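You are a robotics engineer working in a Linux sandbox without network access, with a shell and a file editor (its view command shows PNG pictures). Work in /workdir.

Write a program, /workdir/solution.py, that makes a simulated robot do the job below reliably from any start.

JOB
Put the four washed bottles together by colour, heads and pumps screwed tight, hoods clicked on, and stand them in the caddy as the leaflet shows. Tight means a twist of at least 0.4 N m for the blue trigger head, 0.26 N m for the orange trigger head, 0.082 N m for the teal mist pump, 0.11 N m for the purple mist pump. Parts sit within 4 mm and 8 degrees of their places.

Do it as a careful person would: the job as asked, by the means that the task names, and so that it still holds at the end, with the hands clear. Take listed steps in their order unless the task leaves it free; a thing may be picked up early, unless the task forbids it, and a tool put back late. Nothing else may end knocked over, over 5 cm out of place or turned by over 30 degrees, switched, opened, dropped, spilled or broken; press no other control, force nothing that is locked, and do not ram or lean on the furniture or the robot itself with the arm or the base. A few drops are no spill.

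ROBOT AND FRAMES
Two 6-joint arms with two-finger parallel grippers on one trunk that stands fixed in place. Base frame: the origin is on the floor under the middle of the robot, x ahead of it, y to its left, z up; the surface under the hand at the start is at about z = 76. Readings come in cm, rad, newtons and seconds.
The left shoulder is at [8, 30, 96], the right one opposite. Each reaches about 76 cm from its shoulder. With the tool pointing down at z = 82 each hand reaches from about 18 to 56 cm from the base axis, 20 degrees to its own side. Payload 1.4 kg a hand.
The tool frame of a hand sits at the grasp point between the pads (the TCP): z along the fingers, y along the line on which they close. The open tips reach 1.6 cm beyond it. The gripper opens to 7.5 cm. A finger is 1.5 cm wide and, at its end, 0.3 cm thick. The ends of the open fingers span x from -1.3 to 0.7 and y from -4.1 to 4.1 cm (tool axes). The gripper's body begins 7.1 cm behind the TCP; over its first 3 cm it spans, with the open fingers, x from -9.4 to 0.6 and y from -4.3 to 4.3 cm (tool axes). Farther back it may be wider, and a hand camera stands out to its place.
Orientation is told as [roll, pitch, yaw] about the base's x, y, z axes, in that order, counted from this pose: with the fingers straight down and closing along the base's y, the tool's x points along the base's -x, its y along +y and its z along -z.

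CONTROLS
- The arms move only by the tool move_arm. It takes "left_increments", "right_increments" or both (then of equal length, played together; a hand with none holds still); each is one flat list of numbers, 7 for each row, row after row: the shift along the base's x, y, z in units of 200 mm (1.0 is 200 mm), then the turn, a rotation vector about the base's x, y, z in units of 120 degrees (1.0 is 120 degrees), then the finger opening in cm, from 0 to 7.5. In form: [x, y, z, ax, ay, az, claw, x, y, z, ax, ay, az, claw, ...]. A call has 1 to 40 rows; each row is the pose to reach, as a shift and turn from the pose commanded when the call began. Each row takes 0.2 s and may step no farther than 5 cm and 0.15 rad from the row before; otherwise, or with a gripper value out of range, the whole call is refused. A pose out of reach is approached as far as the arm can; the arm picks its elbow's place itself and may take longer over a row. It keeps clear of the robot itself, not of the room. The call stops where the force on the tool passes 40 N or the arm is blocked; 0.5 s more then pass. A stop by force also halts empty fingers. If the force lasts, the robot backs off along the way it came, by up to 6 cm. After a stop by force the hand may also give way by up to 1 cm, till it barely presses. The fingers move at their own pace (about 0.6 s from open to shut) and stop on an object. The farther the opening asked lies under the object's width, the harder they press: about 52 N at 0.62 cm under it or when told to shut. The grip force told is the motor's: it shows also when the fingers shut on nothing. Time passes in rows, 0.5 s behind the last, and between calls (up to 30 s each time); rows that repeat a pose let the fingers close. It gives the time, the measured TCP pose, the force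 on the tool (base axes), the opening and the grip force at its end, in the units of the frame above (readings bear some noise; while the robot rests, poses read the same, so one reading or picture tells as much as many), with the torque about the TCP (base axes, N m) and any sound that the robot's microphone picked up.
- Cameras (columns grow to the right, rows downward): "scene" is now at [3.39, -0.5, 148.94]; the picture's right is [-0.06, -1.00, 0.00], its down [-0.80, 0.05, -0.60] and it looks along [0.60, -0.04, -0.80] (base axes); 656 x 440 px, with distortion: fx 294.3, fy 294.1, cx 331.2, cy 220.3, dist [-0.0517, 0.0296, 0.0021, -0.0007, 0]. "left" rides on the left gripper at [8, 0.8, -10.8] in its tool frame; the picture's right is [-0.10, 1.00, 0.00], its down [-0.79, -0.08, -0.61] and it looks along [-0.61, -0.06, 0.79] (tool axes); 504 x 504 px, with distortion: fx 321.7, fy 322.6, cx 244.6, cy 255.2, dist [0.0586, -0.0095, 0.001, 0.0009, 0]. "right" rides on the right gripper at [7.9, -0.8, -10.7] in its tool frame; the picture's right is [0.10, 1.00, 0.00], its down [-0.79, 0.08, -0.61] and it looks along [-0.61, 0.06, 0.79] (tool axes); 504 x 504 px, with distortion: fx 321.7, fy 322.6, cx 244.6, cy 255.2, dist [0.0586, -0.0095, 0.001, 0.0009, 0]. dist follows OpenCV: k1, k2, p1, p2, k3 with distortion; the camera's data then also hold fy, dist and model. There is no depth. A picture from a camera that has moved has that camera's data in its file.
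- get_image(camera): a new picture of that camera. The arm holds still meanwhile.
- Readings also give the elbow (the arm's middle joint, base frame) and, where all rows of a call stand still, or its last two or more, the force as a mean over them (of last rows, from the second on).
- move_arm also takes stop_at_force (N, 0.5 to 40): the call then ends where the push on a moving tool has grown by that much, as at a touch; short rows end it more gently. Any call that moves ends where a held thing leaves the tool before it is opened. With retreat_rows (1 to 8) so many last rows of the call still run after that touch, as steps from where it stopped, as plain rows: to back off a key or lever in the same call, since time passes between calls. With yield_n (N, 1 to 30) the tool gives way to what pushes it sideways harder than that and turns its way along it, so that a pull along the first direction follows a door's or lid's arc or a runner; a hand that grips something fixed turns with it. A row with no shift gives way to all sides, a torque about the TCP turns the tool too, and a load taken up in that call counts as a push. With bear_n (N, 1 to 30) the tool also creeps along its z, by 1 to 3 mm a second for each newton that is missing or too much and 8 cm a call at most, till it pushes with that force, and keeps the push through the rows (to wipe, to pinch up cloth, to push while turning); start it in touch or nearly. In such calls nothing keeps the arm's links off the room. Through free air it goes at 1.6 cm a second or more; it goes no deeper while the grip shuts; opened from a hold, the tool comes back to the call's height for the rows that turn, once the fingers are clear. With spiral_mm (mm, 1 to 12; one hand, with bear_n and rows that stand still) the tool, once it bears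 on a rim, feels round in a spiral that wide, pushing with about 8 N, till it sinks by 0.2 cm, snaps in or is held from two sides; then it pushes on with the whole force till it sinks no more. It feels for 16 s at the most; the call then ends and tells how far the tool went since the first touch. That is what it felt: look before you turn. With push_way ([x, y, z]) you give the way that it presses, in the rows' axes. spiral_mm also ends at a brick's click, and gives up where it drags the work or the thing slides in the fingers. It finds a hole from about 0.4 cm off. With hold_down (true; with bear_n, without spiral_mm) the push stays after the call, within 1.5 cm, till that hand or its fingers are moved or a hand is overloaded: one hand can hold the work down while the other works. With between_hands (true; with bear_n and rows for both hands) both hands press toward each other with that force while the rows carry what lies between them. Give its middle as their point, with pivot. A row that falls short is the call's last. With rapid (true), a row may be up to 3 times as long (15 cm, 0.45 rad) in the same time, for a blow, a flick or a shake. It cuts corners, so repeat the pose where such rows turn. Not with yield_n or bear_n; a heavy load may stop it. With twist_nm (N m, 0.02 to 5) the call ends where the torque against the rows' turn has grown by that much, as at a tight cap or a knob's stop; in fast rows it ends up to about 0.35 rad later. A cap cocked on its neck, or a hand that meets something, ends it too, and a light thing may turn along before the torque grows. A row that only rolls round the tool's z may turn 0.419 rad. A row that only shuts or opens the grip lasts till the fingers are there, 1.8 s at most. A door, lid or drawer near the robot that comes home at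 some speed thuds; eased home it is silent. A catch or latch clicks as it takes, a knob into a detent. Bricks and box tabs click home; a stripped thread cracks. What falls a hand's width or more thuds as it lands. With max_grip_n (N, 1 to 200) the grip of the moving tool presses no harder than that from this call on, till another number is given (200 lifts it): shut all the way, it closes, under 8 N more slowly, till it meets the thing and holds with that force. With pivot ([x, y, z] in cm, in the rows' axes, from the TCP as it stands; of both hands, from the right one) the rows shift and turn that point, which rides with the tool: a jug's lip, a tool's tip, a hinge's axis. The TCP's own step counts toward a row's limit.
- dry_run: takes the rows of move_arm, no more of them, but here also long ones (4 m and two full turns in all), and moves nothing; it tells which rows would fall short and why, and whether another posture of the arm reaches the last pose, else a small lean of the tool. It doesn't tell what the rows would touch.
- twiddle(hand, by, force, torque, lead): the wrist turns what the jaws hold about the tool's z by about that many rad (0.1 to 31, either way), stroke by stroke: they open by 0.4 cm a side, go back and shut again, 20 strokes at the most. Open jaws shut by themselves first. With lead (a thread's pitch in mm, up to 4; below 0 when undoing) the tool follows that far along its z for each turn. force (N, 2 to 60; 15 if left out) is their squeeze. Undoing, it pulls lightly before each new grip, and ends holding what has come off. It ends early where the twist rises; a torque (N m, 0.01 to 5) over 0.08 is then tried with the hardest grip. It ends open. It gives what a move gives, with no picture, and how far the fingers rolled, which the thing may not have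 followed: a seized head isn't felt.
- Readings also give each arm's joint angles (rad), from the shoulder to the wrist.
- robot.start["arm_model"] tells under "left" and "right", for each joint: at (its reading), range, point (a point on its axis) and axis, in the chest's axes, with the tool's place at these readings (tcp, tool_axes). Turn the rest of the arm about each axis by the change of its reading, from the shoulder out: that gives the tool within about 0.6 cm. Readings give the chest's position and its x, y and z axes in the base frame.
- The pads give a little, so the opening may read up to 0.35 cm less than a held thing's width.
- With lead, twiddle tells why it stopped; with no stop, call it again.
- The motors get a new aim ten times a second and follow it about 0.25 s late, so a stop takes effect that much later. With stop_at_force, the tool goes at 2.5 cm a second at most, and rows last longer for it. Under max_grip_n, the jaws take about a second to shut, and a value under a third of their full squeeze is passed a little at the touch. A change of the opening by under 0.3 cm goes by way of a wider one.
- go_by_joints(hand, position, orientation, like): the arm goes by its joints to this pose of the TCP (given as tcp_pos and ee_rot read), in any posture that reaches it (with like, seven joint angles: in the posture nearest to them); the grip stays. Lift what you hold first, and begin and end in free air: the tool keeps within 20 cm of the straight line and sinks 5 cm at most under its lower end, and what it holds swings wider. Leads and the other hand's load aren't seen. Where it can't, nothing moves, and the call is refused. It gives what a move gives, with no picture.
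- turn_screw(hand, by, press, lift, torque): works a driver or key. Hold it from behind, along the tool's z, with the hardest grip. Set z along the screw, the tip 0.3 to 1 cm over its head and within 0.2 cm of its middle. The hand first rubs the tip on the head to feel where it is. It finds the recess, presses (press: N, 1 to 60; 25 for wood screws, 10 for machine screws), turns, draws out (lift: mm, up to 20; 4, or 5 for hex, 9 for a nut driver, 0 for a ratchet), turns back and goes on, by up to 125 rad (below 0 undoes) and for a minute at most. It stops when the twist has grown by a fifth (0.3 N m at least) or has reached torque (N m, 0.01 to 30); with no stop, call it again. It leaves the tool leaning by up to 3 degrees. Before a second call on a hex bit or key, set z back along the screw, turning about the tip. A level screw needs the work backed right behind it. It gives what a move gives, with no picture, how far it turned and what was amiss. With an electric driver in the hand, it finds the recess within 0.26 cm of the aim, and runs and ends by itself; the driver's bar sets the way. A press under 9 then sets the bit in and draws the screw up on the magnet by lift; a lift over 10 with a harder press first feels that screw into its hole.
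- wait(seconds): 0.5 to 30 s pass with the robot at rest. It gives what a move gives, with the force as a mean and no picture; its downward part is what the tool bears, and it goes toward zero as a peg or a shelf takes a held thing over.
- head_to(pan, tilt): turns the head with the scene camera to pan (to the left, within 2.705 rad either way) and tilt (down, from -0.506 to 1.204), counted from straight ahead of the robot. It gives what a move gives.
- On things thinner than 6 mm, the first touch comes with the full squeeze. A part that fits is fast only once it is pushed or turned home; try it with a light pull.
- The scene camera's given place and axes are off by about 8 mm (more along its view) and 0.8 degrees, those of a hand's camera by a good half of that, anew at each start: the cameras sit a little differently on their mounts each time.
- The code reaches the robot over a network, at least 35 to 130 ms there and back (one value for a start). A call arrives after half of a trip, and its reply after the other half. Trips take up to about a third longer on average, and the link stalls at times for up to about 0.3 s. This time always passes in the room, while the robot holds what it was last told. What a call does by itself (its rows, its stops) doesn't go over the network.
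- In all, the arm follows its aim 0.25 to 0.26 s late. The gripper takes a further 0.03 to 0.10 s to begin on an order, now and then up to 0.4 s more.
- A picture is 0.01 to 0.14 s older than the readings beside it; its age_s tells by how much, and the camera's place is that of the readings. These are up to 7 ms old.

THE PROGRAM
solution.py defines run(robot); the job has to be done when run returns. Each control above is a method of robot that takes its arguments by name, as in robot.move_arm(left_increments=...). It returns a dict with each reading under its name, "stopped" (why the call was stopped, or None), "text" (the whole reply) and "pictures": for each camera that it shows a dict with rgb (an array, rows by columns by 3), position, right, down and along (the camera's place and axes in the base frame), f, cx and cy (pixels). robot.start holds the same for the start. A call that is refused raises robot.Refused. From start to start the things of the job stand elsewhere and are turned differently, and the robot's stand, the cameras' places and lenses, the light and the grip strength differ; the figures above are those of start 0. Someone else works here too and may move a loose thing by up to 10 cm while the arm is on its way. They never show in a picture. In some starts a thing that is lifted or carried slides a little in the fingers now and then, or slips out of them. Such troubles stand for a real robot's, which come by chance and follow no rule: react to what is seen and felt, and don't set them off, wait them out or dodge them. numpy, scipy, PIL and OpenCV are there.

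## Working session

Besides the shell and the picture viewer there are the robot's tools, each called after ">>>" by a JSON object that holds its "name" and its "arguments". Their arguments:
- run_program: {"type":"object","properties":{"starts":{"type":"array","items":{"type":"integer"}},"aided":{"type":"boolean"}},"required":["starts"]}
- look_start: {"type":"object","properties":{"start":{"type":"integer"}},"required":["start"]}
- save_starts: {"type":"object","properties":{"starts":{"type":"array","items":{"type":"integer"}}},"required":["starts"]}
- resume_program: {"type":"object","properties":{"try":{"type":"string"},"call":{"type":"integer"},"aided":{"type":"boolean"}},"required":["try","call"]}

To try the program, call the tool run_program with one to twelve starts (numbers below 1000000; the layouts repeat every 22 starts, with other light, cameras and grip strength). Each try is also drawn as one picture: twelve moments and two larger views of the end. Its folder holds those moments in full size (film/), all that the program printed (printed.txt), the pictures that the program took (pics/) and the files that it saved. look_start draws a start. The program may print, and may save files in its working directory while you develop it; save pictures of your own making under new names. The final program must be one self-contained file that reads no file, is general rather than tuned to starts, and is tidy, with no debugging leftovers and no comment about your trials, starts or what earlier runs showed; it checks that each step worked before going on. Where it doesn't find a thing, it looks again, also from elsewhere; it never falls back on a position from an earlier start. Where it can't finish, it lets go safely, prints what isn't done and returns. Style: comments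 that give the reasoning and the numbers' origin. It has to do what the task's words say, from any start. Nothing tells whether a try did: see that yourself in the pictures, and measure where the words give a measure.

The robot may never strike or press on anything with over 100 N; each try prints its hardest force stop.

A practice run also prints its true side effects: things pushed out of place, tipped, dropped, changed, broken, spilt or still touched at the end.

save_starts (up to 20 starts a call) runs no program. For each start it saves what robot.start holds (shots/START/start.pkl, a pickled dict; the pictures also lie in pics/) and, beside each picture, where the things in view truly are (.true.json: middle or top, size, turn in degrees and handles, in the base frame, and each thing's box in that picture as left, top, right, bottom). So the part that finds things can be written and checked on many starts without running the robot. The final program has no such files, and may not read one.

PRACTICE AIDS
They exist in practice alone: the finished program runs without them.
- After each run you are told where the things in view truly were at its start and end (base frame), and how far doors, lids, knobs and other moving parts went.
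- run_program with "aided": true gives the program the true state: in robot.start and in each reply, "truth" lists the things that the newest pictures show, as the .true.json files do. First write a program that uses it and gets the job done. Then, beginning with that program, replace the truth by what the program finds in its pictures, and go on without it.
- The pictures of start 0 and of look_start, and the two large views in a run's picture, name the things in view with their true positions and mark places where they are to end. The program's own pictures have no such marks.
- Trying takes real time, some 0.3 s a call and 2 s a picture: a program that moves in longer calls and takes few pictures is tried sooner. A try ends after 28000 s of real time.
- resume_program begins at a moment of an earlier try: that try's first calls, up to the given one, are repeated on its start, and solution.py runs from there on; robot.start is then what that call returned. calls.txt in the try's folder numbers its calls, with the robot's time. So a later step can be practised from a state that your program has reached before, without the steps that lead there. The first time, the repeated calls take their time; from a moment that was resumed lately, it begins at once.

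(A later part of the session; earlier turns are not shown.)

```bash
cd /workdir; cat src/d_view.py src/e_calib.py src/f_cell.py
```

```text
# ---------------------------------------------------------------------------------------------
# Pictures, and fitting a shape's outline to them
# ---------------------------------------------------------------------------------------------

def camera_pose(picture):
    u, _, v = np.linalg.svd(np.c_[picture['right'], picture['down'], picture['along']])
    return pose(picture['position'], u @ v)


def sample(image, uv):
    """Bilinear values of an image at a 2-D array of pixel places."""
    return cv2.remap(image, uv.astype(np.float32), None, cv2.INTER_LINEAR, borderMode=cv2.BORDER_REPLICATE)


def lookup(image, uv):
    """Nearest values of an image at any array of pixel places; the border counts for all beyond."""
    u = np.clip(uv[..., 0] + 0.5, 0, image.shape[1] - 1).astype(np.int32)
    v = np.clip(uv[..., 1] + 0.5, 0, image.shape[0] - 1).astype(np.int32)
    return image[v, u]


class View:
    """An undistorted picture with its camera's pose."""

    def __init__(self, picture, camera):
        self.pose, self.f = camera, picture['f']
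        self.centre = np.array([picture['cx'], picture['cy']])
        lens = np.array([[self.f, 0, picture['cx']], [0, picture['fy'], picture['cy']], [0, 0, 1]])
        ideal = lens.copy()
        ideal[1, 1] = self.f
        self.size = np.array(picture['rgb'].shape[1::-1])
        maps = cv2.initUndistortRectifyMap(lens, np.array(picture['dist'], float), None, ideal,
                                           tuple(self.size), cv2.CV_32FC1)
        self.rgb = cv2.remap(np.float32(picture['rgb']), *maps, cv2.INTER_LINEAR, borderMode=cv2.BORDER_REPLICATE)
        # Logarithms make an edge equally strong in light and in shade. Colour counts more than
        # brightness, since shadows change only the latter.
        r, g, b = cv2.split(np.log(cv2.GaussianBlur(self.rgb, (0, 0), 0.7) + 30))
        self.tones = cv2.merge([(r + g + b) / 3, 1.3 * (r - g), 1.3 * (b - (r + g) / 2)])
        # A patch of pure black is no part of the room, and its border is no edge.
        self.lit = cv2.erode(np.uint8(cv2.blur(self.rgb.max(2), (9, 9)) > 2.5), np.ones((21, 21))) > 0
        self.robot, self.cache = [], {}  # robot: (shape, pose in the camera's frame) of what it saw of itself

    def project(self, points):
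        local = carry(inv(self.pose), points)
        depth = np.maximum(local[..., 2], 1e-3)
        return local[..., :2] / depth[..., None] * self.f + self.centre, depth

    def rays(self, uv):
        return np.c_[(uv - self.centre) / self.f, np.ones(len(uv))] @ self.pose[:3, :3].T

    def shows(self, points, blockers, border=4):
        """Which points lie in the picture with nothing in front of them."""
        uv, depth = self.project(points)
        seen = (depth > 2) & (uv > border).all(1) & (uv < self.size - border).all(1) & lookup(self.lit, uv)
        eye = self.pose[:3, 3]
        for shape, T, grow in blockers + [(s, self.pose @ T, grow) for s, T, grow in self.robot]:
            i = np.flatnonzero(seen)
            seen[i] = shape.entry(T, eye, points[i] - eye, grow) > 1
        return seen

    def edge_field(self, blur):
        """Thinned edges as complex numbers of twice their normal's angle, blurred. Matched with an
        outline's direction it is about 1 on an edge and averages out in print and other clutter."""
        if 'edges' not in self.cache:
            gx, gy = (cv2.Sobel(self.tones, cv2.CV_32F, *d, scale=1 / 8) for d in ((1, 0), (0, 1)))
            field = np.dstack([(gx * gx - gy * gy).sum(2), 2 * (gx * gy).sum(2)])
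            power = cv2.magnitude(field[..., 0], field[..., 1]) + 1e-9
            strength = np.sqrt(power)
            ridge = np.clip((strength - 0.75 * cv2.blur(strength, (7, 7))) / (strength + 0.02), 0, 1)
            self.cache['edges'] = field * (ridge / power)[..., None]
        if blur not in self.cache:
            field = cv2.GaussianBlur(self.cache['edges'], (0, 0), blur) * (1.6 * blur)
            field /= np.maximum(1, cv2.magnitude(field[..., 0], field[..., 1]))[..., None]
            field[[0, -1]] = field[:, [0, -1]] = 0
            self.cache[blur] = field[..., 0] + 1j * field[..., 1]
        return self.cache[blur]


class Trace:
    """The visible outline of some shapes in one view, and how it moves when they take a step."""

    def __init__(self, view, parts, pivot, blockers, pixels):
        self.view, eye, found = view, view.pose[:3, 3], []
        for shape, T in parts:
            points, along, out, paints = shape.outline(at(inv(T), eye), pixels / view.f)
            found.append((carry(T, points), along @ T[:3, :3].T, out @ T[:3, :3].T, paints))
        points, along, out, paints = map(np.concatenate, zip(*found))
        seen = view.shows(points, [(s, T, -0.03) for s, T in parts] + blockers)
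        self.share = seen.mean() if len(seen) else 0
        self.points, self.along, out, self.paints = points[seen], along[seen], out[seen], paints[seen]
        self.uv, depth = view.project(self.points)
        R = view.pose[:3, :3].T
        lens = (view.f * R[:2] - (self.uv - view.centre)[:, :, None] * R[2]) / depth[:, None, None]
        self.motion = np.concatenate([lens, np.cross((self.points - pivot)[:, None], lens)], 2)
        normal = unit((lens @ self.along[..., None])[:, ::-1, 0] * [1, -1])
        self.normal = normal * np.where(np.sum(normal * (lens @ out[..., None])[..., 0], 1) < 0, -1, 1)[:, None]
        self.slope = (self.normal[:, None] @ self.motion)[:, 0]

    def match(self, steps, blur):
        """Summed edge support for each of many trial steps."""
        uv = self.uv + (steps @ self.motion.reshape(-1, 6).T).reshape(len(steps), -1, 2)
        way = (self.normal[:, 0] - 1j * self.normal[:, 1]).astype(np.complex64) ** 2
        return (lookup(self.view.edge_field(blur), uv) @ way).real + self.view.paint_match(self, uv, blur)

    def profiles(self, reach):
        """Edge likelihood along each point's normal, in half pixels."""
        offsets = np.arange(-reach - 0.5, reach + 0.6, 0.5)
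        uv = self.uv[:, None] + offsets[:, None] * self.normal[:, None]
        aside = 1.2 * self.normal[:, None, ::-1] * [1, -1]
        tones = sum(sample(self.view.tones, uv + k * aside) for k in (-1, 0, 1)) / 3
        change = norm(tones[:, 2:] - tones[:, :-2], axis=2)
        crest = (change / cv2.dilate(change, np.ones((1, 9))).clip(1e-6)) ** 4
        return offsets[1:-1], crest * change ** 2 / (change ** 2 + 0.03 ** 2)


class Fit:
    """Moves parts (shapes with poses) as one body till their outline lies on the views' edges.

    cover is the covariance of the first guess, as a step about pivot. A wide one starts with a
    random search on blurred edges; the last stages settle to a fraction of a pixel. The results
    are move (the rigid correction), weight (its inverse covariance from the pictures alone),
    count (outline points in view) and support (the share of them that found an edge).
    """

    def __init__(self, views, parts, pivot, cover, blockers=(), pixels=5):
        self.views, self.parts, self.pivot, self.pixels = views, parts, pivot, pixels
        self.blockers, self.prior = list(blockers), np.linalg.inv(cover)
        self.move, self.weight, self.count, self.support = np.eye(4), np.zeros((6, 6)), 0, 0.0
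        if self.trace():
            self.search(cover)
        for widths in ((3, 2, 1.5), (1.5, 1, 0.8, 0.8)):
            if self.trace():
                self.settle(widths)

    def trace(self):
        self.step = step_between(np.eye(4), self.move, self.pivot)
        self.here = at(self.move, self.pivot)
        parts = [(shape, self.move @ T) for shape, T in self.parts]
        self.traces = [Trace(v, parts, self.here, self.blockers, self.pixels) for v in self.views]
        self.traces = [t for t in self.traces if len(t.uv) > 5]
        self.count = sum(len(t.uv) for t in self.traces)
        return self.count > 10

    def search(self, cover):
        slope = np.vstack([t.slope for t in self.traces])
        mean = np.zeros(6)
        for _ in range(8):
            pixels = np.sqrt(np.mean(np.sum(slope @ cover * slope, 1)))
            if pixels < 1.3:
                break
            blur = 8 if pixels > 16 else 4 if pixels > 6 else 2
            steps = mean + RNG.normal(size=(400, 6)) @ np.linalg.cholesky(cover).T
            steps[0] = mean
            # Neighbouring points err together, so the whole outline counts as 150 witnesses at most.
            score = sum(t.match(steps, blur) for t in self.traces) * min(1, 150 / self.count)
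            best = steps[np.argsort(0.5 * np.sum(steps @ self.prior * steps, 1) - score)[:20]]
            mean, cover = (best[0] + best[:8].mean(0)) / 2, 0.6 * np.cov(best.T) + 0.15 * cover
        self.move = nudged(self.move, mean, self.here)

    def settle(self, widths):
        offsets, likely = zip(*(t.profiles(2.5 * widths[0] + 1) for t in self.traces))
        offsets, likely = offsets[0], np.vstack(likely)
        slope, step = np.vstack([t.slope for t in self.traces]), np.zeros(6)
        for width in np.repeat(widths, 2):
            pull = likely * np.exp(-0.5 * ((offsets - (slope @ step)[:, None]) / width) ** 2)
            total = pull.sum(1) + 1e-9
            trust = (total / (total + 0.6)) ** 2 * min(1, 150 / self.count) / width ** 2
            self.weight = slope.T * trust @ slope
            step = np.linalg.solve(self.weight + self.prior,
                                   slope.T @ (trust * (pull @ offsets) / total) - self.prior @ self.step)
        self.found = total > 0.7
        self.support = self.found.mean()
        self.move = nudged(self.move, step, self.here)


# ---------------------------------------------------------------------------------------------
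# Where a hand truly is. The readings are off by degrees, mostly as if each joint's zero were
# wrong, so a Kalman filter learns those offsets from every picture that shows the furniture.
# ---------------------------------------------------------------------------------------------

class Calibration:
    """The state: joint offsets, a step of the arm's foot, a step of the tool, and the joints'
    play, which is forgotten as they move on. The spreads are those seen over many postures."""

    PLAY = 0.13 * DEG

    def __init__(self, hand, base):
        self.hand, self.base, self.mount = hand, base, MOUNT[hand]
        self.state, self.last = np.zeros(24), np.zeros(6)
        self.cover = np.diag(np.r_[[1.4 * DEG] * 4, [2 * DEG] * 2, [1.1] * 3, [0.5 * DEG] * 3,
                                   [0.06] * 3, [0.25 * DEG] * 3, [self.PLAY] * 6] ** 2)
        # Whatever the offsets, the fingertips are read nearly right in the middle of the workspace.
        q = inverse(hand, pose([40, 25 * SIDE[hand], 88]) @ TOOL_DOWN)
        self.learn(q, self.tool(q), np.linalg.inv(spread([0.9, 0.9, 0.6], 30)), self.tool(q)[:3, 3])

    def frames(self, state):
        return nudged(self.base, state[6:12], at(self.base, [40, 15 * SIDE[self.hand], 90])), \
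            nudged(HOME, state[12:18], np.zeros(3)), state[:6] + state[18:]

    def tool(self, q, state=None):
        foot, tip, offsets = self.frames(self.state if state is None else state)
        return foot @ forward(self.hand, q + offsets) @ tip

    def body(self, q):
        """The places of the joints and the tool's pose, for one posture or many."""
        foot, tip, offsets = self.frames(self.state)
        joints, T = chain(self.hand, q + offsets)
        return carry(foot, joints), foot @ T @ tip

    def posture(self, T):
        """The joint readings at which the tool truly is at T."""
        foot, tip, offsets = self.frames(self.state)
        return inverse(self.hand, inv(foot) @ T @ inv(tip)) - offsets

    def moved_to(self, q):
        keep = np.r_[np.ones(18), np.exp(-abs(q - self.last) / 0.15)]
        self.state, self.last = self.state * keep, q
        self.cover = self.cover * np.outer(keep, keep) + np.diag((1 - keep ** 2) * self.PLAY ** 2)

    def slope(self, q, pivot):
        T = self.tool(q)
        trials = np.array([self.tool(q, self.state + 1e-4 * e) for e in np.eye(24)])
        return step_between(T, trials, pivot).T / 1e-4

    def doubt(self, q, pivot):
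        """Covariance of the tool's pose, as a step about pivot."""
        slope = self.slope(q, pivot)
        return slope @ self.cover @ slope.T

    def learn(self, q, T, weight, pivot):
        slope = self.slope(q, pivot)
        gain = self.cover @ slope.T @ np.linalg.inv(weight @ slope @ self.cover @ slope.T + np.eye(6)) @ weight
        self.state = self.state + gain @ step_between(self.tool(q), T, pivot)
        self.cover = self.cover - gain @ slope @ self.cover
        self.cover = (self.cover + self.cover.T) / 2


# ---------------------------------------------------------------------------------------------
# The robot and what is known of the things round it
# ---------------------------------------------------------------------------------------------

FULL_OPEN = 7.5
PARKED = np.array([-0.9, -0.2, 1.7, 1.0, 1.57, 0.0])  # raised and swung aside, off the scene camera's view
# The plate that carries the arms, with the margin that the robot keeps from it, both shoulders
# and the camera mast, in the base frame.
TRUNK = Shape([Solid(box((-12, 17.4), (-45, 45), (70, 86.2)))]
              + [Solid(lathe([(radius, 70), (radius, top)], centre, 10))
                 for centre, radius, top in (((6, 30), 7, 101), ((6, -30), 7, 101), ((-3, 0), 7, 160))])
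# The finger racks fill the foot of a hand camera's picture from side to side.
FINGER_RACKS = Shape([Solid(box((-9, 1), (-12, 12), (-9, -6.3)))])


class Thing:
    """A loose part. A bottle's kinds grow as further parts go on it."""

    def __init__(self, colour, kind):
        self.colour, self.kinds = colour, (kind,)
        self.pose = None
        self.cover = spread(0.5, 5)  # covariance of the pose, as a step about the thing's middle
        self.inspected = self.tight = self.stowed = False

    def __str__(self):
        return f"{self.colour} {'bottle' if len(self.kinds) > 1 else self.kinds[0]}"

    @property
    def shape(self):
        return model(self.colour, self.kinds)

    @property
    def middle(self):
        return at(self.pose, self.shape.centre)

    @property
    def round(self):
        return 'head' not in self.kinds


class Arm(Calibration):
    def __init__(self, hand, base):
        super().__init__(hand, base)
        self.claw = FULL_OPEN  # the opening last asked for
        self.held = self.grip = None  # the thing in the fingers and its pose in the tool frame

    def read(self, reply):
        def value(name):
            return np.array(reply[f'{self.hand}_{name}'], float)
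        self.reading = pose(value('tcp_pos'), Rotation.from_euler('xyz', value('ee_rot')).as_matrix()) @ TOOL_DOWN
        self.q = np.delete(value('joint angles'), 2)
        self.opening = float(value('opening'))
        self.force, self.torque = value('ft_force'), value('torque')
        self.moved_to(self.q)
        self.locate()

    def locate(self):
        self.pose = self.tool(self.q)
        if self.held:
            self.held.pose = self.pose @ self.grip

    def shapes(self, q=None, opening=None):
        """The arm as an obstacle."""
        joints, T = self.body(self.q if q is None else q)
        motor = joints[3] + np.outer([3.5, 9], self.motor_way(joints))
        links = [(joints[0], joints[1], 4.5), (joints[1], joints[2], 4), (joints[2], joints[3], 3.8), (*motor, 3.8)]
        found = [(rod(round(norm(b - a)), radius), pose(a, swing(UP, unit(b - a)))) for a, b, radius in links]
        return found + fingers(T, self.opening if opening is None else opening) + [(PALM, T), (CAMERA_BODY[self.hand], T)]

    def motor_way(self, joints):
        """The side bend's motor stands off the wrist point along that joint's axis."""
        across = unit(np.cross(joints[..., 1, :] - joints[..., 0, :], joints[..., 2, :] - joints[..., 1, :]))
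        return np.cross(unit(joints[..., 3, :] - joints[..., 2, :]), across)


@lru_cache(None)
def rod(length, radius):
    return Shape([Solid(lathe([(radius, -1), (radius, length + 1)], sides=8))])


class Cell:
    """Moves the arms, takes pictures, and keeps the poses of arms and things in the kit frame."""

    def __init__(self, robot):
        self.robot, self.things = robot, []
        self.arms = {hand: Arm(hand, HOME) for hand in SIDE}
        self.read(robot.start)

    def read(self, reply):
        self.reply = reply
        for arm in self.arms.values():
            arm.read(reply)
        return reply

    def note(self, *what):  # DEV
        pass  # DEV

    def other(self, arm):
        return self.arms[OTHER[arm.hand]]

    def loose(self, *without):
        return [(t.shape, t.pose) for t in self.things if t.pose is not None and t not in without]

    def play(self, arm, postures, **options):
        """Runs through postures, one a row. Returns why the robot stopped, or None."""
        poses = forward(arm.hand, postures)
        while len(poses):
            # A call ends before half a turn, where its rotation vectors would flip.
            turns = rotvec(poses[:40, :3, :3] @ arm.reading[:3, :3].T)
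            count = int(np.argmax(np.r_[norm(turns, axis=1) > 2.9, True]))
            rows = np.c_[(poses[:count, :3, 3] - arm.reading[:3, 3]) / 20, turns[:count] / (120 * DEG),
                         np.full(count, arm.claw)]
            self.read(self.robot.move_arm(**{f'{arm.hand}_increments': rows.ravel().tolist()}, **options))
            if self.reply['stopped'] or 'out of reach' in self.reply['text']:
                return self.reply['stopped'] or 'out of reach'
            poses = poses[count:]

    def follow(self, arm, path, speed=1.0, **options):
        """Follows a dense path of postures. At speed 1 a row goes 3.5 cm or 0.12 rad, well inside
        the rows' limits; the first and last rows are shorter, so as not to fling what is held."""
        path = np.vstack([arm.q, path])
        T = forward(arm.hand, path)
        turns = norm(rotvec(T[1:, :3, :3] @ np.swapaxes(T[:-1, :3, :3], 1, 2)), axis=1)
        effort = np.max([norm(np.diff(T[:, :3, 3], axis=0), axis=1) / 3.5, turns / 0.12,
                         abs(np.diff(path, axis=0)).max(1) / 0.16], 0)
        effort = np.r_[0, np.cumsum(effort + 1e-9)] / speed
        steps = np.r_[0.5, np.ones(max(0, int(np.ceil(effort[-1])) - 1)), 0.5]
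        stops = np.cumsum(steps) / steps.sum() * effort[-1]
        return self.play(arm, np.transpose([np.interp(stops, effort, joint) for joint in path.T]), **options)

    def line(self, arm, T, speed=0.35, **options):
        """Moves the tool straight to T."""
        path = arm.posture(blend(arm.pose, T, np.linspace(0, 1, 25)[1:]))
        if leeway(path).min() < min(0, leeway(arm.q)) - 0.02:
            raise Failed(f'the {arm.hand} arm cannot go straight there')
        return self.follow(arm, path, speed, **options)

    def settle(self, arm, T, tolerance=0.1):
        """The soft joints stop short; rows count from the last command, so asking for the rest
        helps. A joint that breaks loose tends to overshoot, hence not all of the rest."""
        for part in (0.9, 0.7, 0.7):
            error = step_between(arm.pose, T, T[:3, 3])
            if norm(error[:3]) < tolerance and norm(error[3:]) < 0.7 * DEG:
                break
            self.line(arm, blend(arm.pose, T, [part])[0])

    def jaws(self, arm, opening, force=200):
        arm.claw = float(np.clip(opening, 0, FULL_OPEN))
        self.read(self.robot.move_arm(**{f'{arm.hand}_increments': [0] * 6 + [arm.claw]}, max_grip_n=force))

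    def picture(self, camera):
        return self.robot.get_image(camera=camera)['pictures'][camera]

    def hand_view(self, arm):
        """A picture from a hand. The furniture in it tells where that hand truly is."""
        view = View(self.picture(arm.hand), arm.pose @ arm.mount)
        tool = inv(arm.mount)
        view.robot = [(s, T, 0.12) for s, T in fingers(tool, arm.opening) + [(PALM, tool), (FINGER_RACKS, tool)]]
        blockers = [(s, T, 0.2) for s, T in self.loose() + self.other(arm).shapes()]
        pivot = arm.pose[:3, 3]
        doubt = 1.5 * arm.doubt(arm.q, pivot)
        tries = 4 if np.trace(doubt[:3, :3]) > 0.3 else 1
        fit = max((Fit([view], LANDMARKS, pivot, doubt, blockers) for _ in range(tries)), key=lambda f: f.support)
        if fit.support > 0.6 and fit.count > 50:
            arm.learn(arm.q, inv(fit.move) @ arm.pose, fit.weight / 2, pivot)
            arm.locate()
        view.pose = arm.pose @ arm.mount
        self.dress(view, [self.other(arm)])
        return view

    def dress(self, view, arms):
        """Notes which parts of the robot stand in a view's way."""
        view.robot += [(s, inv(view.pose) @ T, 0.3) for arm in arms for s, T in arm.shapes()]

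    def scene_view(self):
        picture = self.picture('scene')
        view = View(picture, self.arms['left'].base @ camera_pose(picture))
        self.dress(view, self.arms.values())
        blockers = [(s, T, 0.2) for s, T in self.loose()]
        fit = max((Fit([view], LANDMARKS, view.pose[:3, 3], spread(0.8, 0.8), blockers) for _ in range(2)),
                  key=lambda f: f.support)
        if fit.support > 0.6:
            view.pose = inv(fit.move) @ view.pose
        return view

    def find_kit(self):
        """Finds the caddy and its surroundings anywhere in front of the robot, and so the robot's
        place in the kit frame. The bench is level, which leaves x, y and the turn."""
        picture = self.picture('scene')
        view = View(picture, camera_pose(picture))
        self.dress(view, self.arms.values())
        best = None
        for x, y in itertools.product((42, 49, 56), (-19, -12, -5, 2, 9)):
            kit = pose([x, y, 0])
            for cover in (spread([3, 3, 0.6], [0.6, 0.6, 2]), spread(0.6, 0.6)):
                fit = Fit([view], [(s, kit @ T) for s, T in LANDMARKS], at(kit, 78 * UP), cover)
                kit = fit.move @ kit
            if best is None or fit.support > best[0]:
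                best = fit.support, kit
        if best[0] < 0.7:
            return False
        camera = inv(best[1]) @ view.pose
        turn = spin(2, rotvec(best[1][:3, :3].T)[2])
        base = shifted(turn, (camera[:3, 3] - at(turn, view.pose[:3, 3])) * [1, 1, 0])
        self.arms = {hand: Arm(hand, base) for hand in SIDE}
        self.read(self.reply)
        return True

    def find_fingers(self, arm):
        """A hand camera sits up to a centimetre from its nominal place; the open fingers show how."""
        view = View(self.picture(arm.hand), MOUNT[arm.hand])
        roots = [(Shape([Solid(box((-9.4, 1.5), (-9, 9), (-9, -5)))]), HOME, 0)]
        fit = max((Fit([view], fingers(HOME, arm.opening), view.pose[:3, 3], spread(0.45, 0.4), roots, 3)
                   for _ in range(4)), key=lambda f: f.support)
        arm.mount = inv(fit.move) @ view.pose
        return fit.support > 0.85
```

```bash
cd /workdir; cat src/g_plan.py src/h_hands.py src/i_screw.py
```

```text
# ---------------------------------------------------------------------------------------------
# Room for an arm, and ways through it
# ---------------------------------------------------------------------------------------------

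@lru_cache(None)
def probes(hand):
    """Points over a hand, the way each moves as the fingers open, and the margin each keeps.
    They lie closest at the fingertips; the margin grows with their spacing."""
    groups = [(PALM.skin(1.5), 0), (CAMERA_BODY[hand].skin(1.2), 0)]
    for side, shape in FINGERS.items():
        groups += [(solid.skin(spacing), side) for solid, spacing in zip(shape.solids, (0.4, 0.8, 1.2))]
    points = np.vstack([p for p, _ in groups])
    sides = np.concatenate([np.full(len(p), side) for p, side in groups])
    return points, np.outer(sides, [0, 0.5, 0]), np.clip(-0.07 * (points[:, 2] + 1), 0, 0.7)


def hand_points(hand, T, opening):
    points, slide, margin = probes(hand)
    return carry(T, points + np.multiply.outer(opening, slide)), margin


def gaps(points, obstacles, reach, floor=True):
    flat = points.reshape(-1, 3)
    found = np.minimum(flat[:, 2] - ground(flat, 0.2), reach) if floor else np.full(len(flat), reach)
    low, high = flat.min(0) - reach, flat.max(0) + reach
    for shape, T in obstacles:
        corners = carry(T, shape.corners)
        if (corners.max(0) > low).all() and (corners.min(0) < high).all():
            found = np.minimum(found, shape.gap(T, flat, reach))
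    return found.reshape(points.shape[:-1])


def clearance(arm, q, opening, obstacles, load=None):
    """The least distance, up to 2 cm, of the arm from obstacles and bench in each of the postures q.
    load is a held shape with its pose in the tool frame."""
    joints, T = arm.body(q)
    points, margin = hand_points(arm.hand, T, opening)
    least = np.minimum((gaps(points, obstacles, 2.7) - margin).min(-1), off_trunk(arm, q, opening))
    # Balls stand for the wrist, the motor beside it and the forearm.
    wrist, bend, elbow = joints[:, 3], joints[:, 2], joints[:, 1]
    balls = [wrist + k * arm.motor_way(joints) for k in (0, 4, 6.5)] + [(wrist + bend) / 2 + 4 * arm.motor_way(joints)]
    balls += [bend + k * (elbow - bend) for k in (0, 0.2, 0.4, 0.6)]
    least = np.minimum(least, gaps(np.stack(balls, 1), obstacles, 6.3).min(-1) - 4.3)
    if load:
        least = np.minimum(least, gaps(carry(T @ load[1], load[0].skin(0.7)), obstacles, 2).min(-1))
    return np.minimum(least, 2)


def extremes(T, opening):
    """The outermost corners of fingers and camera: enough for quick tests of many tool poses."""
    corners = np.array([[-0.6, 0.2, 1.4], [0.7, 0.2, 1.4], [-9.5, 2.4, -6], [0.8, 2.4, -6]])
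    corners = corners + np.multiply.outer(opening, [[0, 0.5, 0]])
    camera = [[x, y, z] for x, z in ((10.1, -11.2), (8.7, -9.3), (7.9, -12.9)) for y in (-2, 2)]
    camera = np.broadcast_to(camera, corners.shape[:-2] + (6, 3))
    return carry(T, np.concatenate([corners, corners * [1, -1, 1], camera], -2))


def above_bench(T, opening):
    points = extremes(T, opening)
    return (points[..., 2] - ground(points)).min(-1)


def off_trunk(arm, q, opening):
    """The robot keeps off itself by its own readings, so this test does without the calibration."""
    return gaps(extremes(forward(arm.hand, q), opening), [(TRUNK, HOME)], 2, False).min(-1)


def densely(waypoints):
    """A path through postures in steps of about a centimetre at the hand."""
    return np.vstack([np.linspace(a, b, int(norm((b - a) * [45, 45, 35, 25, 18, 10])) + 2)
                      for a, b in zip(waypoints, waypoints[1:])])


def find_path(arm, start, goal, opening, obstacles, load=None):
    """A clear way between two postures: straight if it can be, else lifted by as little as will
    do, else by way of a random posture. Near its ends it may be as tight as they are."""
    def clear(waypoints):
        path = densely(waypoints)
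        count = np.arange(len(path))
        need = np.minimum(1.2, np.minimum(ends[0] + 0.08 * count, ends[1] + 0.08 * count[::-1]) - 0.15)
        for part in (count[3::6], count):
            if len(part) and (clearance(arm, path[part], opening, obstacles, load) < need[part]).any():
                return None
        return path

    def raised(q, height):
        for back in np.linspace(0, 1, 6):  # the higher it goes, the less far the arm reaches
            T = arm.tool(q)
            inward = unit((arm.body(q)[0][0] - T[:3, 3]) * [1, 1, 0])
            lifted = arm.posture(shifted(T, height * (UP + back * inward)))
            if leeway(lifted) > 0.05:
                return lifted
        return q + [0, -0.02 * height, 0, 0, 0, 0]

    def choices():
        yield [start, goal]
        for height in (3, 6, 10, 15):
            first, last, middle = (raised(q, height) for q in (start, goal, (start + goal) / 2))
            yield from ([start, middle, goal], [start, first, goal], [start, last, goal],
                        [start, first, last, goal], [start, first, raised((first + last) / 2, 5), last, goal])
        for k in range(150):
            first, last = raised(start, RNG.uniform(0, 14)), raised(goal, RNG.uniform(0, 14))
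            middle = first + RNG.uniform(0.2, 0.8) * (last - first) + RNG.normal(0, 0.15 + k / 400, 6)
            if leeway(middle) > 0.05:
                yield [start, first, middle, last, goal] if k % 3 else [start, middle, goal]

    ends = clearance(arm, np.array([start, goal]), opening, obstacles, load)
    return next((path for path in map(clear, choices()) if path is not None), None)


def surroundings(cell, arm, *without):
    return FIXTURES + cell.loose(arm.held, *without) + cell.other(arm).shapes()


def travel(cell, arm, goal, speed=1.0):
    load = (arm.held.shape, arm.grip) if arm.held else None
    path = find_path(arm, arm.q, goal, arm.opening, surroundings(cell, arm), load)
    if path is None:
        raise Failed(f'no clear way for the {arm.hand} arm')
    stopped = cell.follow(arm, path, speed * (0.7 if load else 1))
    if stopped:
        raise Failed(f'the {arm.hand} arm stopped on its way: {stopped}')


def park(cell, *arms):
    for arm in arms:
        if abs(arm.q - PARKED).max() > 0.1:
            travel(cell, arm, PARKED)


# ---------------------------------------------------------------------------------------------
# Choosing a grasp that works both where a thing is and where it is to go
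# ---------------------------------------------------------------------------------------------

BACK = 4.5  # the straight part of an approach or retreat
HANDLE_COST = {'neck': 1.0, 'tube': 2.0}


class Grasps:
    """Random grasps round a shape's axis: tool (the tool's pose in the shape's frame), the width
    between the pads, the opening to come in with, and a merit. lean is the range of the angle
    between the fingers and the way down the axis."""

    def __init__(self, shape, count, handles=None, lean=(-np.pi, np.pi)):
        usable = [h for h in shape.handles if handles is None or h[0] in handles]
        chosen = RNG.integers(len(usable), size=count)
        what, low, high, self.width = (np.array(column)[chosen] for column in zip(*usable))
        turn = np.where(what == 'shroud', np.pi * RNG.integers(2, size=count), RNG.uniform(0, 2 * np.pi, count))
        z, lean = RNG.uniform(low, high), RNG.uniform(*lean, count)
        contact = np.c_[RNG.uniform(-0.7, 0.1, count) * abs(np.sin(lean)), np.zeros(count), RNG.uniform(-1.2, 0.9, count)]
        self.tool = pose(np.outer(z, UP)) @ spin(2, turn) @ spin(1, lean) @ TOOL_DOWN @ pose(-contact)
        self.opening = np.minimum(self.width + RNG.choice([0.6, 0.9, 1.4, 2.2], count), FULL_OPEN)
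        # A round handle touches a pad along a line. The longer that is, the less the thing can
        # swivel; the deeper inside the pad, the less a small error matters.
        line = z[:, None] + np.linspace(-2, 2, 21)
        x, _, ahead = np.moveaxis(carry(inv(self.tool), line[..., None] * UP), -1, 0)
        depth = np.min([1.4 - ahead, 0.7 - x, 0.77 * (x + 0.6) + 0.64 * (1.4 - ahead), x + 1.9, ahead + 2.6], 0)
        depth[(line < low[:, None]) | (line > high[:, None])] = 0
        length, depth = 0.2 * (depth > 0.1).sum(1), depth.max(1)
        self.merit = (0.6 * np.minimum(length, 2.2) + 2.5 * np.minimum(depth, 0.7)
                      - np.array([HANDLE_COST.get(w, 0) for w in what]))
        self.what = what
        self.keep((length > 0.7) & (depth > 0.35))

    def keep(self, which):
        for name, column in vars(self).items():
            setattr(self, name, column[which])

    def fits(self, hand, shape, i):
        """How far the open fingers stay from the rest of the thing on their way in; below zero
        if they would hit it, or shut on anything but the handle."""
        def least(T, opening):
            points, margin = hand_points(hand, T, opening)
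            return (gaps(points, [(shape, HOME)], 1.5, False) - margin / 2).min(-1)
        found = np.min([least(backed(self.tool[i], back), self.opening[i]) for back in (0, 1.2, 2.8)], 0)
        return np.where(least(self.tool[i], self.width[i] + 0.2) < -0.03, -1, found)


def backed(T, by):
    return T @ pose([0, 0, -by])


def ways_out(cell, thing):
    """Lists of shifts that take a thing from where it rests into the open, the simplest first."""
    if thing.kinds[0] in TUBE and thing.pose[2, 2] > 0.98 and thing.pose[2, 3] > 83:
        return [[(TUBE[thing.kinds[0]] + 0.9) * UP]]  # it hangs by its tube in a rack or a neck
    if thing.kinds[0] == 'body' and CADDY.gap(HOME, thing.pose[None, :3, 3] + UP)[0] < 0:
        return [[5 * UP]]
    obstacles = FIXTURES + cell.loose(thing)
    skin = carry(thing.pose, thing.shape.skin(0.4))
    allowed = np.minimum(gaps(skin, obstacles, 1) - 0.08, 0.2)

    def free(shifts):
        corners = [np.zeros(3)] + shifts + [shifts[-1] + 10 * UP]
        steps = np.vstack([np.linspace(a, b, int(norm(b - a) / 0.5) + 2)[1:] for a, b in zip(corners, corners[1:])])
        return all((gaps(skin + part[:, None], obstacles, 1) >= allowed).all() for part in (steps[::5], steps))
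    found = [[3 * UP]] if free([3 * UP]) else []
    for distance in (1.5, 3, 5, 8, 11) if not found else ():
        for a in np.arange(16) * np.pi / 8:
            aside = distance * np.array([np.cos(a), np.sin(a), 0])
            for rise in (0.3, 1.2):
                shifts = [rise * UP, aside + rise * UP, aside + 3 * UP]
                if free(shifts):
                    found.append(shifts)
                    break
        if len(found) > 3:
            break
    return found[:8]


def reachable(arm, T, opening, shifts):
    """Leeway of the arm at tool poses T, backed off from them and at each shift; -1 if too low."""
    found = np.where(above_bench(T, opening) > 0.2, leeway(arm.posture(T)), -1)
    for other in [lambda A: backed(A, BACK)] + [lambda A, by=by: shifted(A, by) for by in shifts]:
        i = np.flatnonzero(found > 0.06)
        found[i] = np.minimum(found[i], leeway(arm.posture(other(T[i]))))
    return found


def room(arm, T, opening, width, shifts, obstacles):
    """Clearance of the open hand coming in to T, and of the shut one along the shifts."""
    found = np.full(len(T), 2.0)
    corners = [np.zeros(3)] + shifts
    stages = [(backed(T, back), opening) for back in (0, 1.5, 3, BACK)]
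    stages += [(shifted(T, by), width) for a, b in zip(corners, corners[1:])
               for by in np.linspace(a, b, int(norm(b - a) / 1.6) + 2)[1:]]
    for poses, jaws in stages:
        i = np.flatnonzero(found > 0.1)
        if len(i):
            found[i] = np.minimum(found[i], clearance(arm, arm.posture(poses[i]), jaws[i], obstacles))
    return found


def comfort(leeways, gap):
    return 5 * np.minimum(leeways, 0.3) + 4 * np.minimum(gap, 0.4) + 0.7 * np.minimum(gap, 1)


class Pick:
    """One way to take a thing, and perhaps to put it somewhere."""

    def __init__(self, arm, grasps, i, shifts, merit):
        self.arm, self.shifts, self.merit, self.goal = arm, shifts, merit, None
        self.tool, self.width, self.opening, self.what = grasps.tool[i], grasps.width[i], grasps.opening[i], grasps.what[i]


def find_picks(arm, shape, T, ways, obstacles, grasps, wanted=60, extra=None):
    """The best grasps that can take a shape from pose T. extra is a merit for each grasp."""
    tools, picks = T @ grasps.tool, []
    merits = grasps.merit + (0 if extra is None else extra(tools))
    for shifts in ways:
        leeways = np.full(len(tools), -1.0)
        leeways[merits > -9] = reachable(arm, tools[merits > -9], grasps.opening[merits > -9], shifts)
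        order = np.argsort(-(merits + comfort(leeways, above_bench(tools, grasps.opening)) + RNG.uniform(0, 1, len(tools))))
        order, before = order[leeways[order] > 0.06][:2400], len(picks)
        for i in np.array_split(order, len(order) // 120 + 1) if len(order) else ():
            gap = clearance(arm, arm.posture(tools[i]), grasps.opening[i], obstacles)
            i = i[gap > 0.1]
            if len(i):
                gap = grasps.fits(arm.hand, shape, i)
                i, gap = i[gap > 0.15], gap[gap > 0.15]
            if len(i):
                gap = np.minimum(gap, room(arm, tools[i], grasps.opening[i], grasps.width[i], shifts, obstacles))
                picks += [Pick(arm, grasps, k, shifts, merits[k] + comfort(leeways[k], g)) for k, g in zip(i, gap) if g > 0.12]
            if len(picks) - before >= wanted:
                break
        if len(picks) >= wanted:
            break
    return sorted(picks, key=lambda p: -p.merit)


class Goal:
    """Poses at any of which a thing may be set down from drop cm above, and a merit for each."""

    def __init__(self, poses, drop, merits=0.0):
        self.poses, self.drop = poses.reshape(-1, 4, 4), drop
        self.merits = np.zeros(len(self.poses)) + merits


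def turned(T, count=24):
    """The poses T, each turned about its own z in even steps."""
    return (T.reshape(-1, 1, 4, 4) @ spin(2, np.arange(count) * 2 * np.pi / count)).reshape(-1, 4, 4)


def find_places(arm, tools, openings, widths, goal, obstacles, budget=600):
    """For each grasp, the best pose of the goal that it can set the thing at, and that one's merit."""
    T = (goal.poses[None] @ tools[:, None]).reshape(-1, 4, 4)
    grasp, place = np.divmod(np.arange(len(T)), len(goal.poses))
    shifts = [goal.drop * UP]
    leeways = reachable(arm, T, openings[grasp], shifts)
    order = np.argsort(-(comfort(leeways, 0) + goal.merits[place] + RNG.uniform(0, 1, len(T))))
    order = order[leeways[order] > 0.06][:4 * budget]
    best, merits = np.zeros(len(tools), int), np.full(len(tools), -np.inf)
    for k, i in enumerate(np.array_split(order, len(order) // 120 + 1) if len(order) else ()):
        if k * 120 > budget and merits.max() > -np.inf:
            break
        gap = room(arm, T[i], openings[grasp[i]], widths[grasp[i]], shifts, obstacles)
        for j, g in zip(i, gap):
            merit = comfort(leeways[j], g) + goal.merits[place[j]]
            if g > 0.15 and merit > merits[grasp[j]]:
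                best[grasp[j]], merits[grasp[j]] = place[j], merit
    return best, merits


def find_transfer(cell, thing, goal, start=None, obstacles=None, **kind):
    """The best Pick, with its goal pose, that takes a thing to the goal in one grasp, or None."""
    ways = ways_out(cell, thing) if start is None else [[3 * UP]]
    start = thing.pose if start is None else start
    obstacles = FIXTURES + cell.loose(thing) if obstacles is None else obstacles
    found = []
    for arm in cell.arms.values():
        grasps = Grasps(thing.shape, 40000, **kind)
        grasps.keep(reachable(arm, start @ grasps.tool, grasps.opening, []) > 0.06)
        # Grasps that reach none of a sample of the goal's poses are not worth a closer look.
        some = goal.poses[RNG.permutation(len(goal.poses))[:24]]
        grasps.keep(np.arange(min(len(grasps.tool), 90000 // len(some))))
        if not len(grasps.tool):
            continue
        there = reachable(arm, (some[:, None] @ grasps.tool).reshape(-1, 4, 4), np.tile(grasps.opening, len(some)),
                          [goal.drop * UP]).reshape(len(some), -1).max(0)
        grasps.merit += 3 * np.minimum(there, 0.3)
        grasps.keep(there > 0.06)
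        if len(goal.poses) == 1 and len(grasps.tool):
            grasps.keep(clearance(arm, arm.posture(some[0] @ grasps.tool), grasps.opening, obstacles) > 0.15)
        picks = find_picks(arm, thing.shape, start, ways, obstacles, grasps) if len(grasps.tool) else []
        if picks:
            places, merits = find_places(arm, *(np.array([getattr(p, name) for p in picks])
                                                for name in ('tool', 'opening', 'width')), goal, obstacles)
            for pick, place, merit in zip(picks, places, merits):
                pick.goal, pick.merit = goal.poses[place], pick.merit + merit
            found += [p for p in picks if p.merit > -np.inf]
    return max(found, key=lambda p: p.merit, default=None)


# ---------------------------------------------------------------------------------------------
# Taking a thing and setting it down. A picture before each touch and after each grasp puts the
# thing's pose right as that hand sees it, so that what is left of the arm's error cancels.
# ---------------------------------------------------------------------------------------------

def without_spin(thing, cover):
    """A round thing's turn about its own axis does not show, so a fit shall leave it alone."""
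    keep = np.eye(6)
    if thing.round:
        keep[3:, 3:] -= 0.99 * np.outer(thing.pose[:3, 2], thing.pose[:3, 2])
    return keep @ cover @ keep.T


def resting(thing, shift, turn):
    """Covariance for a thing that may have moved along its support, but hardly off it."""
    if abs(thing.pose[2, 2]) > 0.995:
        return spread([shift, shift, 0.06], [0.7, 0.7, turn])
    return spread([shift, shift, 0.15], [turn / 2, turn / 2, turn])


def refit(cell, thing, views, cover, tries=2):
    """Moves a thing's noted pose to where the views show it. False if they do not show it there."""
    blockers = [(s, T, 0.03) for s, T in FURNITURE + cell.loose(thing)]
    cover = without_spin(thing, cover)
    fit = max((Fit(views, [(thing.shape, thing.pose)], thing.middle, cover, blockers, 3) for _ in range(tries)),
              key=lambda f: f.support)
    cell.note('fit', thing, views, fit)
    if fit.count < 20 or fit.support < 0.6:
        return False
    thing.pose = fit.move @ thing.pose
    thing.cover = np.linalg.inv(np.linalg.inv(cover) + fit.weight / 2)
    return True


def see_resting(cell, arm, thing, view):
    return refit(cell, thing, [view], resting(thing, 0.4, 5) + arm.doubt(arm.q, thing.middle))


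def see_held(cell, arm, view):
    """Flat pads fix a thing sideways, but it can slide along them and swivel between them."""
    thing = arm.held
    axes = np.kron(np.eye(2), arm.pose[:3, :3])
    axes[:3, 3:] = np.cross(arm.pose[:3, :3].T, thing.middle - arm.pose[:3, 3]).T
    cover = axes @ spread([0.25, 0.05, 0.25], [1, 5, 1]) @ axes.T
    cover[3:, 3:] += np.outer(thing.pose[:3, 2], thing.pose[:3, 2]) * (3 * DEG) ** 2
    seen = refit(cell, thing, [view], cover, 3)
    arm.grip = inv(arm.pose) @ thing.pose
    return seen


def creep(cell, arm, T, force=20, speed=0.35):
    """A straight move among things. Joint friction alone reads as up to 15 N."""
    stopped = cell.line(arm, T, speed, stop_at_force=force)
    if stopped:
        raise Failed(f'the {arm.hand} hand met something: {stopped}')


def reach_for(cell, thing, pick):
    """Brings the open fingers round a thing."""
    arm = pick.arm
    cell.jaws(arm, pick.opening)
    travel(cell, arm, arm.posture(backed(thing.pose @ pick.tool, BACK)))
    if not see_resting(cell, arm, thing, cell.hand_view(arm)):
        raise Failed(f'the {thing} is not where it was')
    T = thing.pose @ pick.tool
    cell.line(arm, backed(T, BACK - 1))
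    cell.line(arm, backed(T, 2.4))
    cell.settle(arm, backed(T, 2.4))
    creep(cell, arm, T)
    cell.settle(arm, T, 0.12)


def grasp(cell, thing, pick, force=200):
    arm = pick.arm
    cell.jaws(arm, 0, force)
    if not -0.45 < arm.opening - pick.width < 0.25:
        raise Failed(f'the fingers missed the {thing}')
    arm.held, arm.grip, arm.width = thing, inv(pick.tool), pick.width
    arm.locate()


def take(cell, thing, pick):
    arm = pick.arm
    reach_for(cell, thing, pick)
    grasp(cell, thing, pick)
    start = arm.pose
    for shift in pick.shifts:
        creep(cell, arm, shifted(start, shift), 25)
    see_held(cell, arm, cell.hand_view(arm))


def touch_down(cell, arm, force, rows=3, **options):
    """Sinks till the hand presses down with that force."""
    cell.read(cell.robot.move_arm(**{f'{arm.hand}_increments': ([0] * 6 + [arm.claw]) * rows},
                                  bear_n=force, push_way=[0, 0, -1], **options))


def let_go(cell, arm, opening):
    arm.held = None
    cell.jaws(arm, opening)
    cell.line(arm, backed(arm.pose, BACK))


def bring(cell, arm, goal, drop, base=None):
    """Takes what is held to just over the goal, a pose on base or in the kit frame. Returns the
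    tool's pose for the goal itself."""
    def tool():
        return (base.pose if base else HOME) @ goal @ inv(arm.grip)
    travel(cell, arm, arm.posture(shifted(tool(), drop * UP)))
    view = cell.hand_view(arm)
    see_held(cell, arm, view)
    if base and not see_resting(cell, arm, base, view):
        raise Failed(f'the {base} is not where it was')
    cell.settle(arm, shifted(tool(), drop * UP))
    return tool()


# ---------------------------------------------------------------------------------------------
# Screwing. A bottle on the mat just spins along, and beside the upper hand there is no room for
# a second one down there. So one stroke on the mat starts the thread, and the rest is done in
# the air, with the other hand round the bottle.
# ---------------------------------------------------------------------------------------------

def turn(cell, arm, by, speed=1.0, **options):
    """Turns what is held clockwise about its own axis."""
    angles = np.linspace(0, by, int(abs(by) / 0.05) + 2)[1:]
    return cell.follow(arm, arm.posture(arm.held.pose @ spin(2, -angles) @ inv(arm.grip)), speed, **options)


def unrolled(arm, T):
    """Poses of what is held, turned about its axis till the wrist's roll is in mid-range."""
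    for _ in range(2):
        T = T @ spin(2, -SIDE[arm.hand] * arm.posture(T @ inv(arm.grip))[..., 5])
    return T


STROKE = 2.4


def find_meeting(cell, arm):
    """A pose in the air for the held bottle, at the start of a stroke, and a grasp for the other
    hand, such that both hands have room all through the stroke."""
    other, shape, count = cell.other(arm), arm.held.shape, 20000
    places = RNG.uniform([26, -20, 81], [46, 20, 94], (count, 3))
    T = unrolled(arm, arm.base @ pose(places, rot(RNG.normal(0, 0.25, (count, 3)) * [1, 1, 0])))
    sweep = spin(2, np.linspace(STROKE, -STROKE, 7) / 2) @ inv(arm.grip)
    ease = leeway(arm.posture(T[:, None] @ sweep[::2])).min(1)
    T, ease = T[ease > 0.2], ease[ease > 0.2]
    grasps = Grasps(shape, 4000, ['body'], (80 * DEG, 115 * DEG))
    grasps.keep((grasps.tool[:, 2, 3] > 2) & (grasps.tool[:, 2, 3] < 4.5) & (grasps.merit > grasps.merit.max() - 0.2))
    i, k = RNG.integers(len(T), size=60000), RNG.integers(len(grasps.tool), size=60000)
    tools = T[i] @ grasps.tool[k]
    ease = np.minimum(ease[i], np.minimum(*(leeway(other.posture(backed(tools, back))) for back in (0, 7))))
    obstacles, best = FIXTURES + cell.loose(arm.held), None
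    for j in np.argsort(-np.minimum(ease, 0.4) - T[i, 2, 2])[:60]:
        holding = other.posture(np.array([backed(tools[j], back) for back in (0, 3.5, 7)]))
        turning = arm.posture(T[i[j]] @ sweep)
        gap = min(clearance(other, holding, FULL_OPEN, obstacles + arm.shapes(turning[0])).min(),
                  clearance(arm, turning, arm.opening, obstacles + other.shapes(holding[0], FULL_OPEN)).min(),
                  gaps(carry(T[i[j]], shape.skin(0.7)), obstacles, 2).min())
        if ease[j] > 0.1 and (best is None or gap > best[0] + 0.2):
            best = gap, T[i[j]] @ spin(2, STROKE / 2), spin(2, -STROKE / 2) @ grasps.tool[k[j]], grasps.width[k[j]]
    if best is None or best[0] < 0.8:
        raise Failed('no room for both hands at the bottle')
    cell.note('text', best[0], best[1][:3, 2:].T)
    return best[1:]
```

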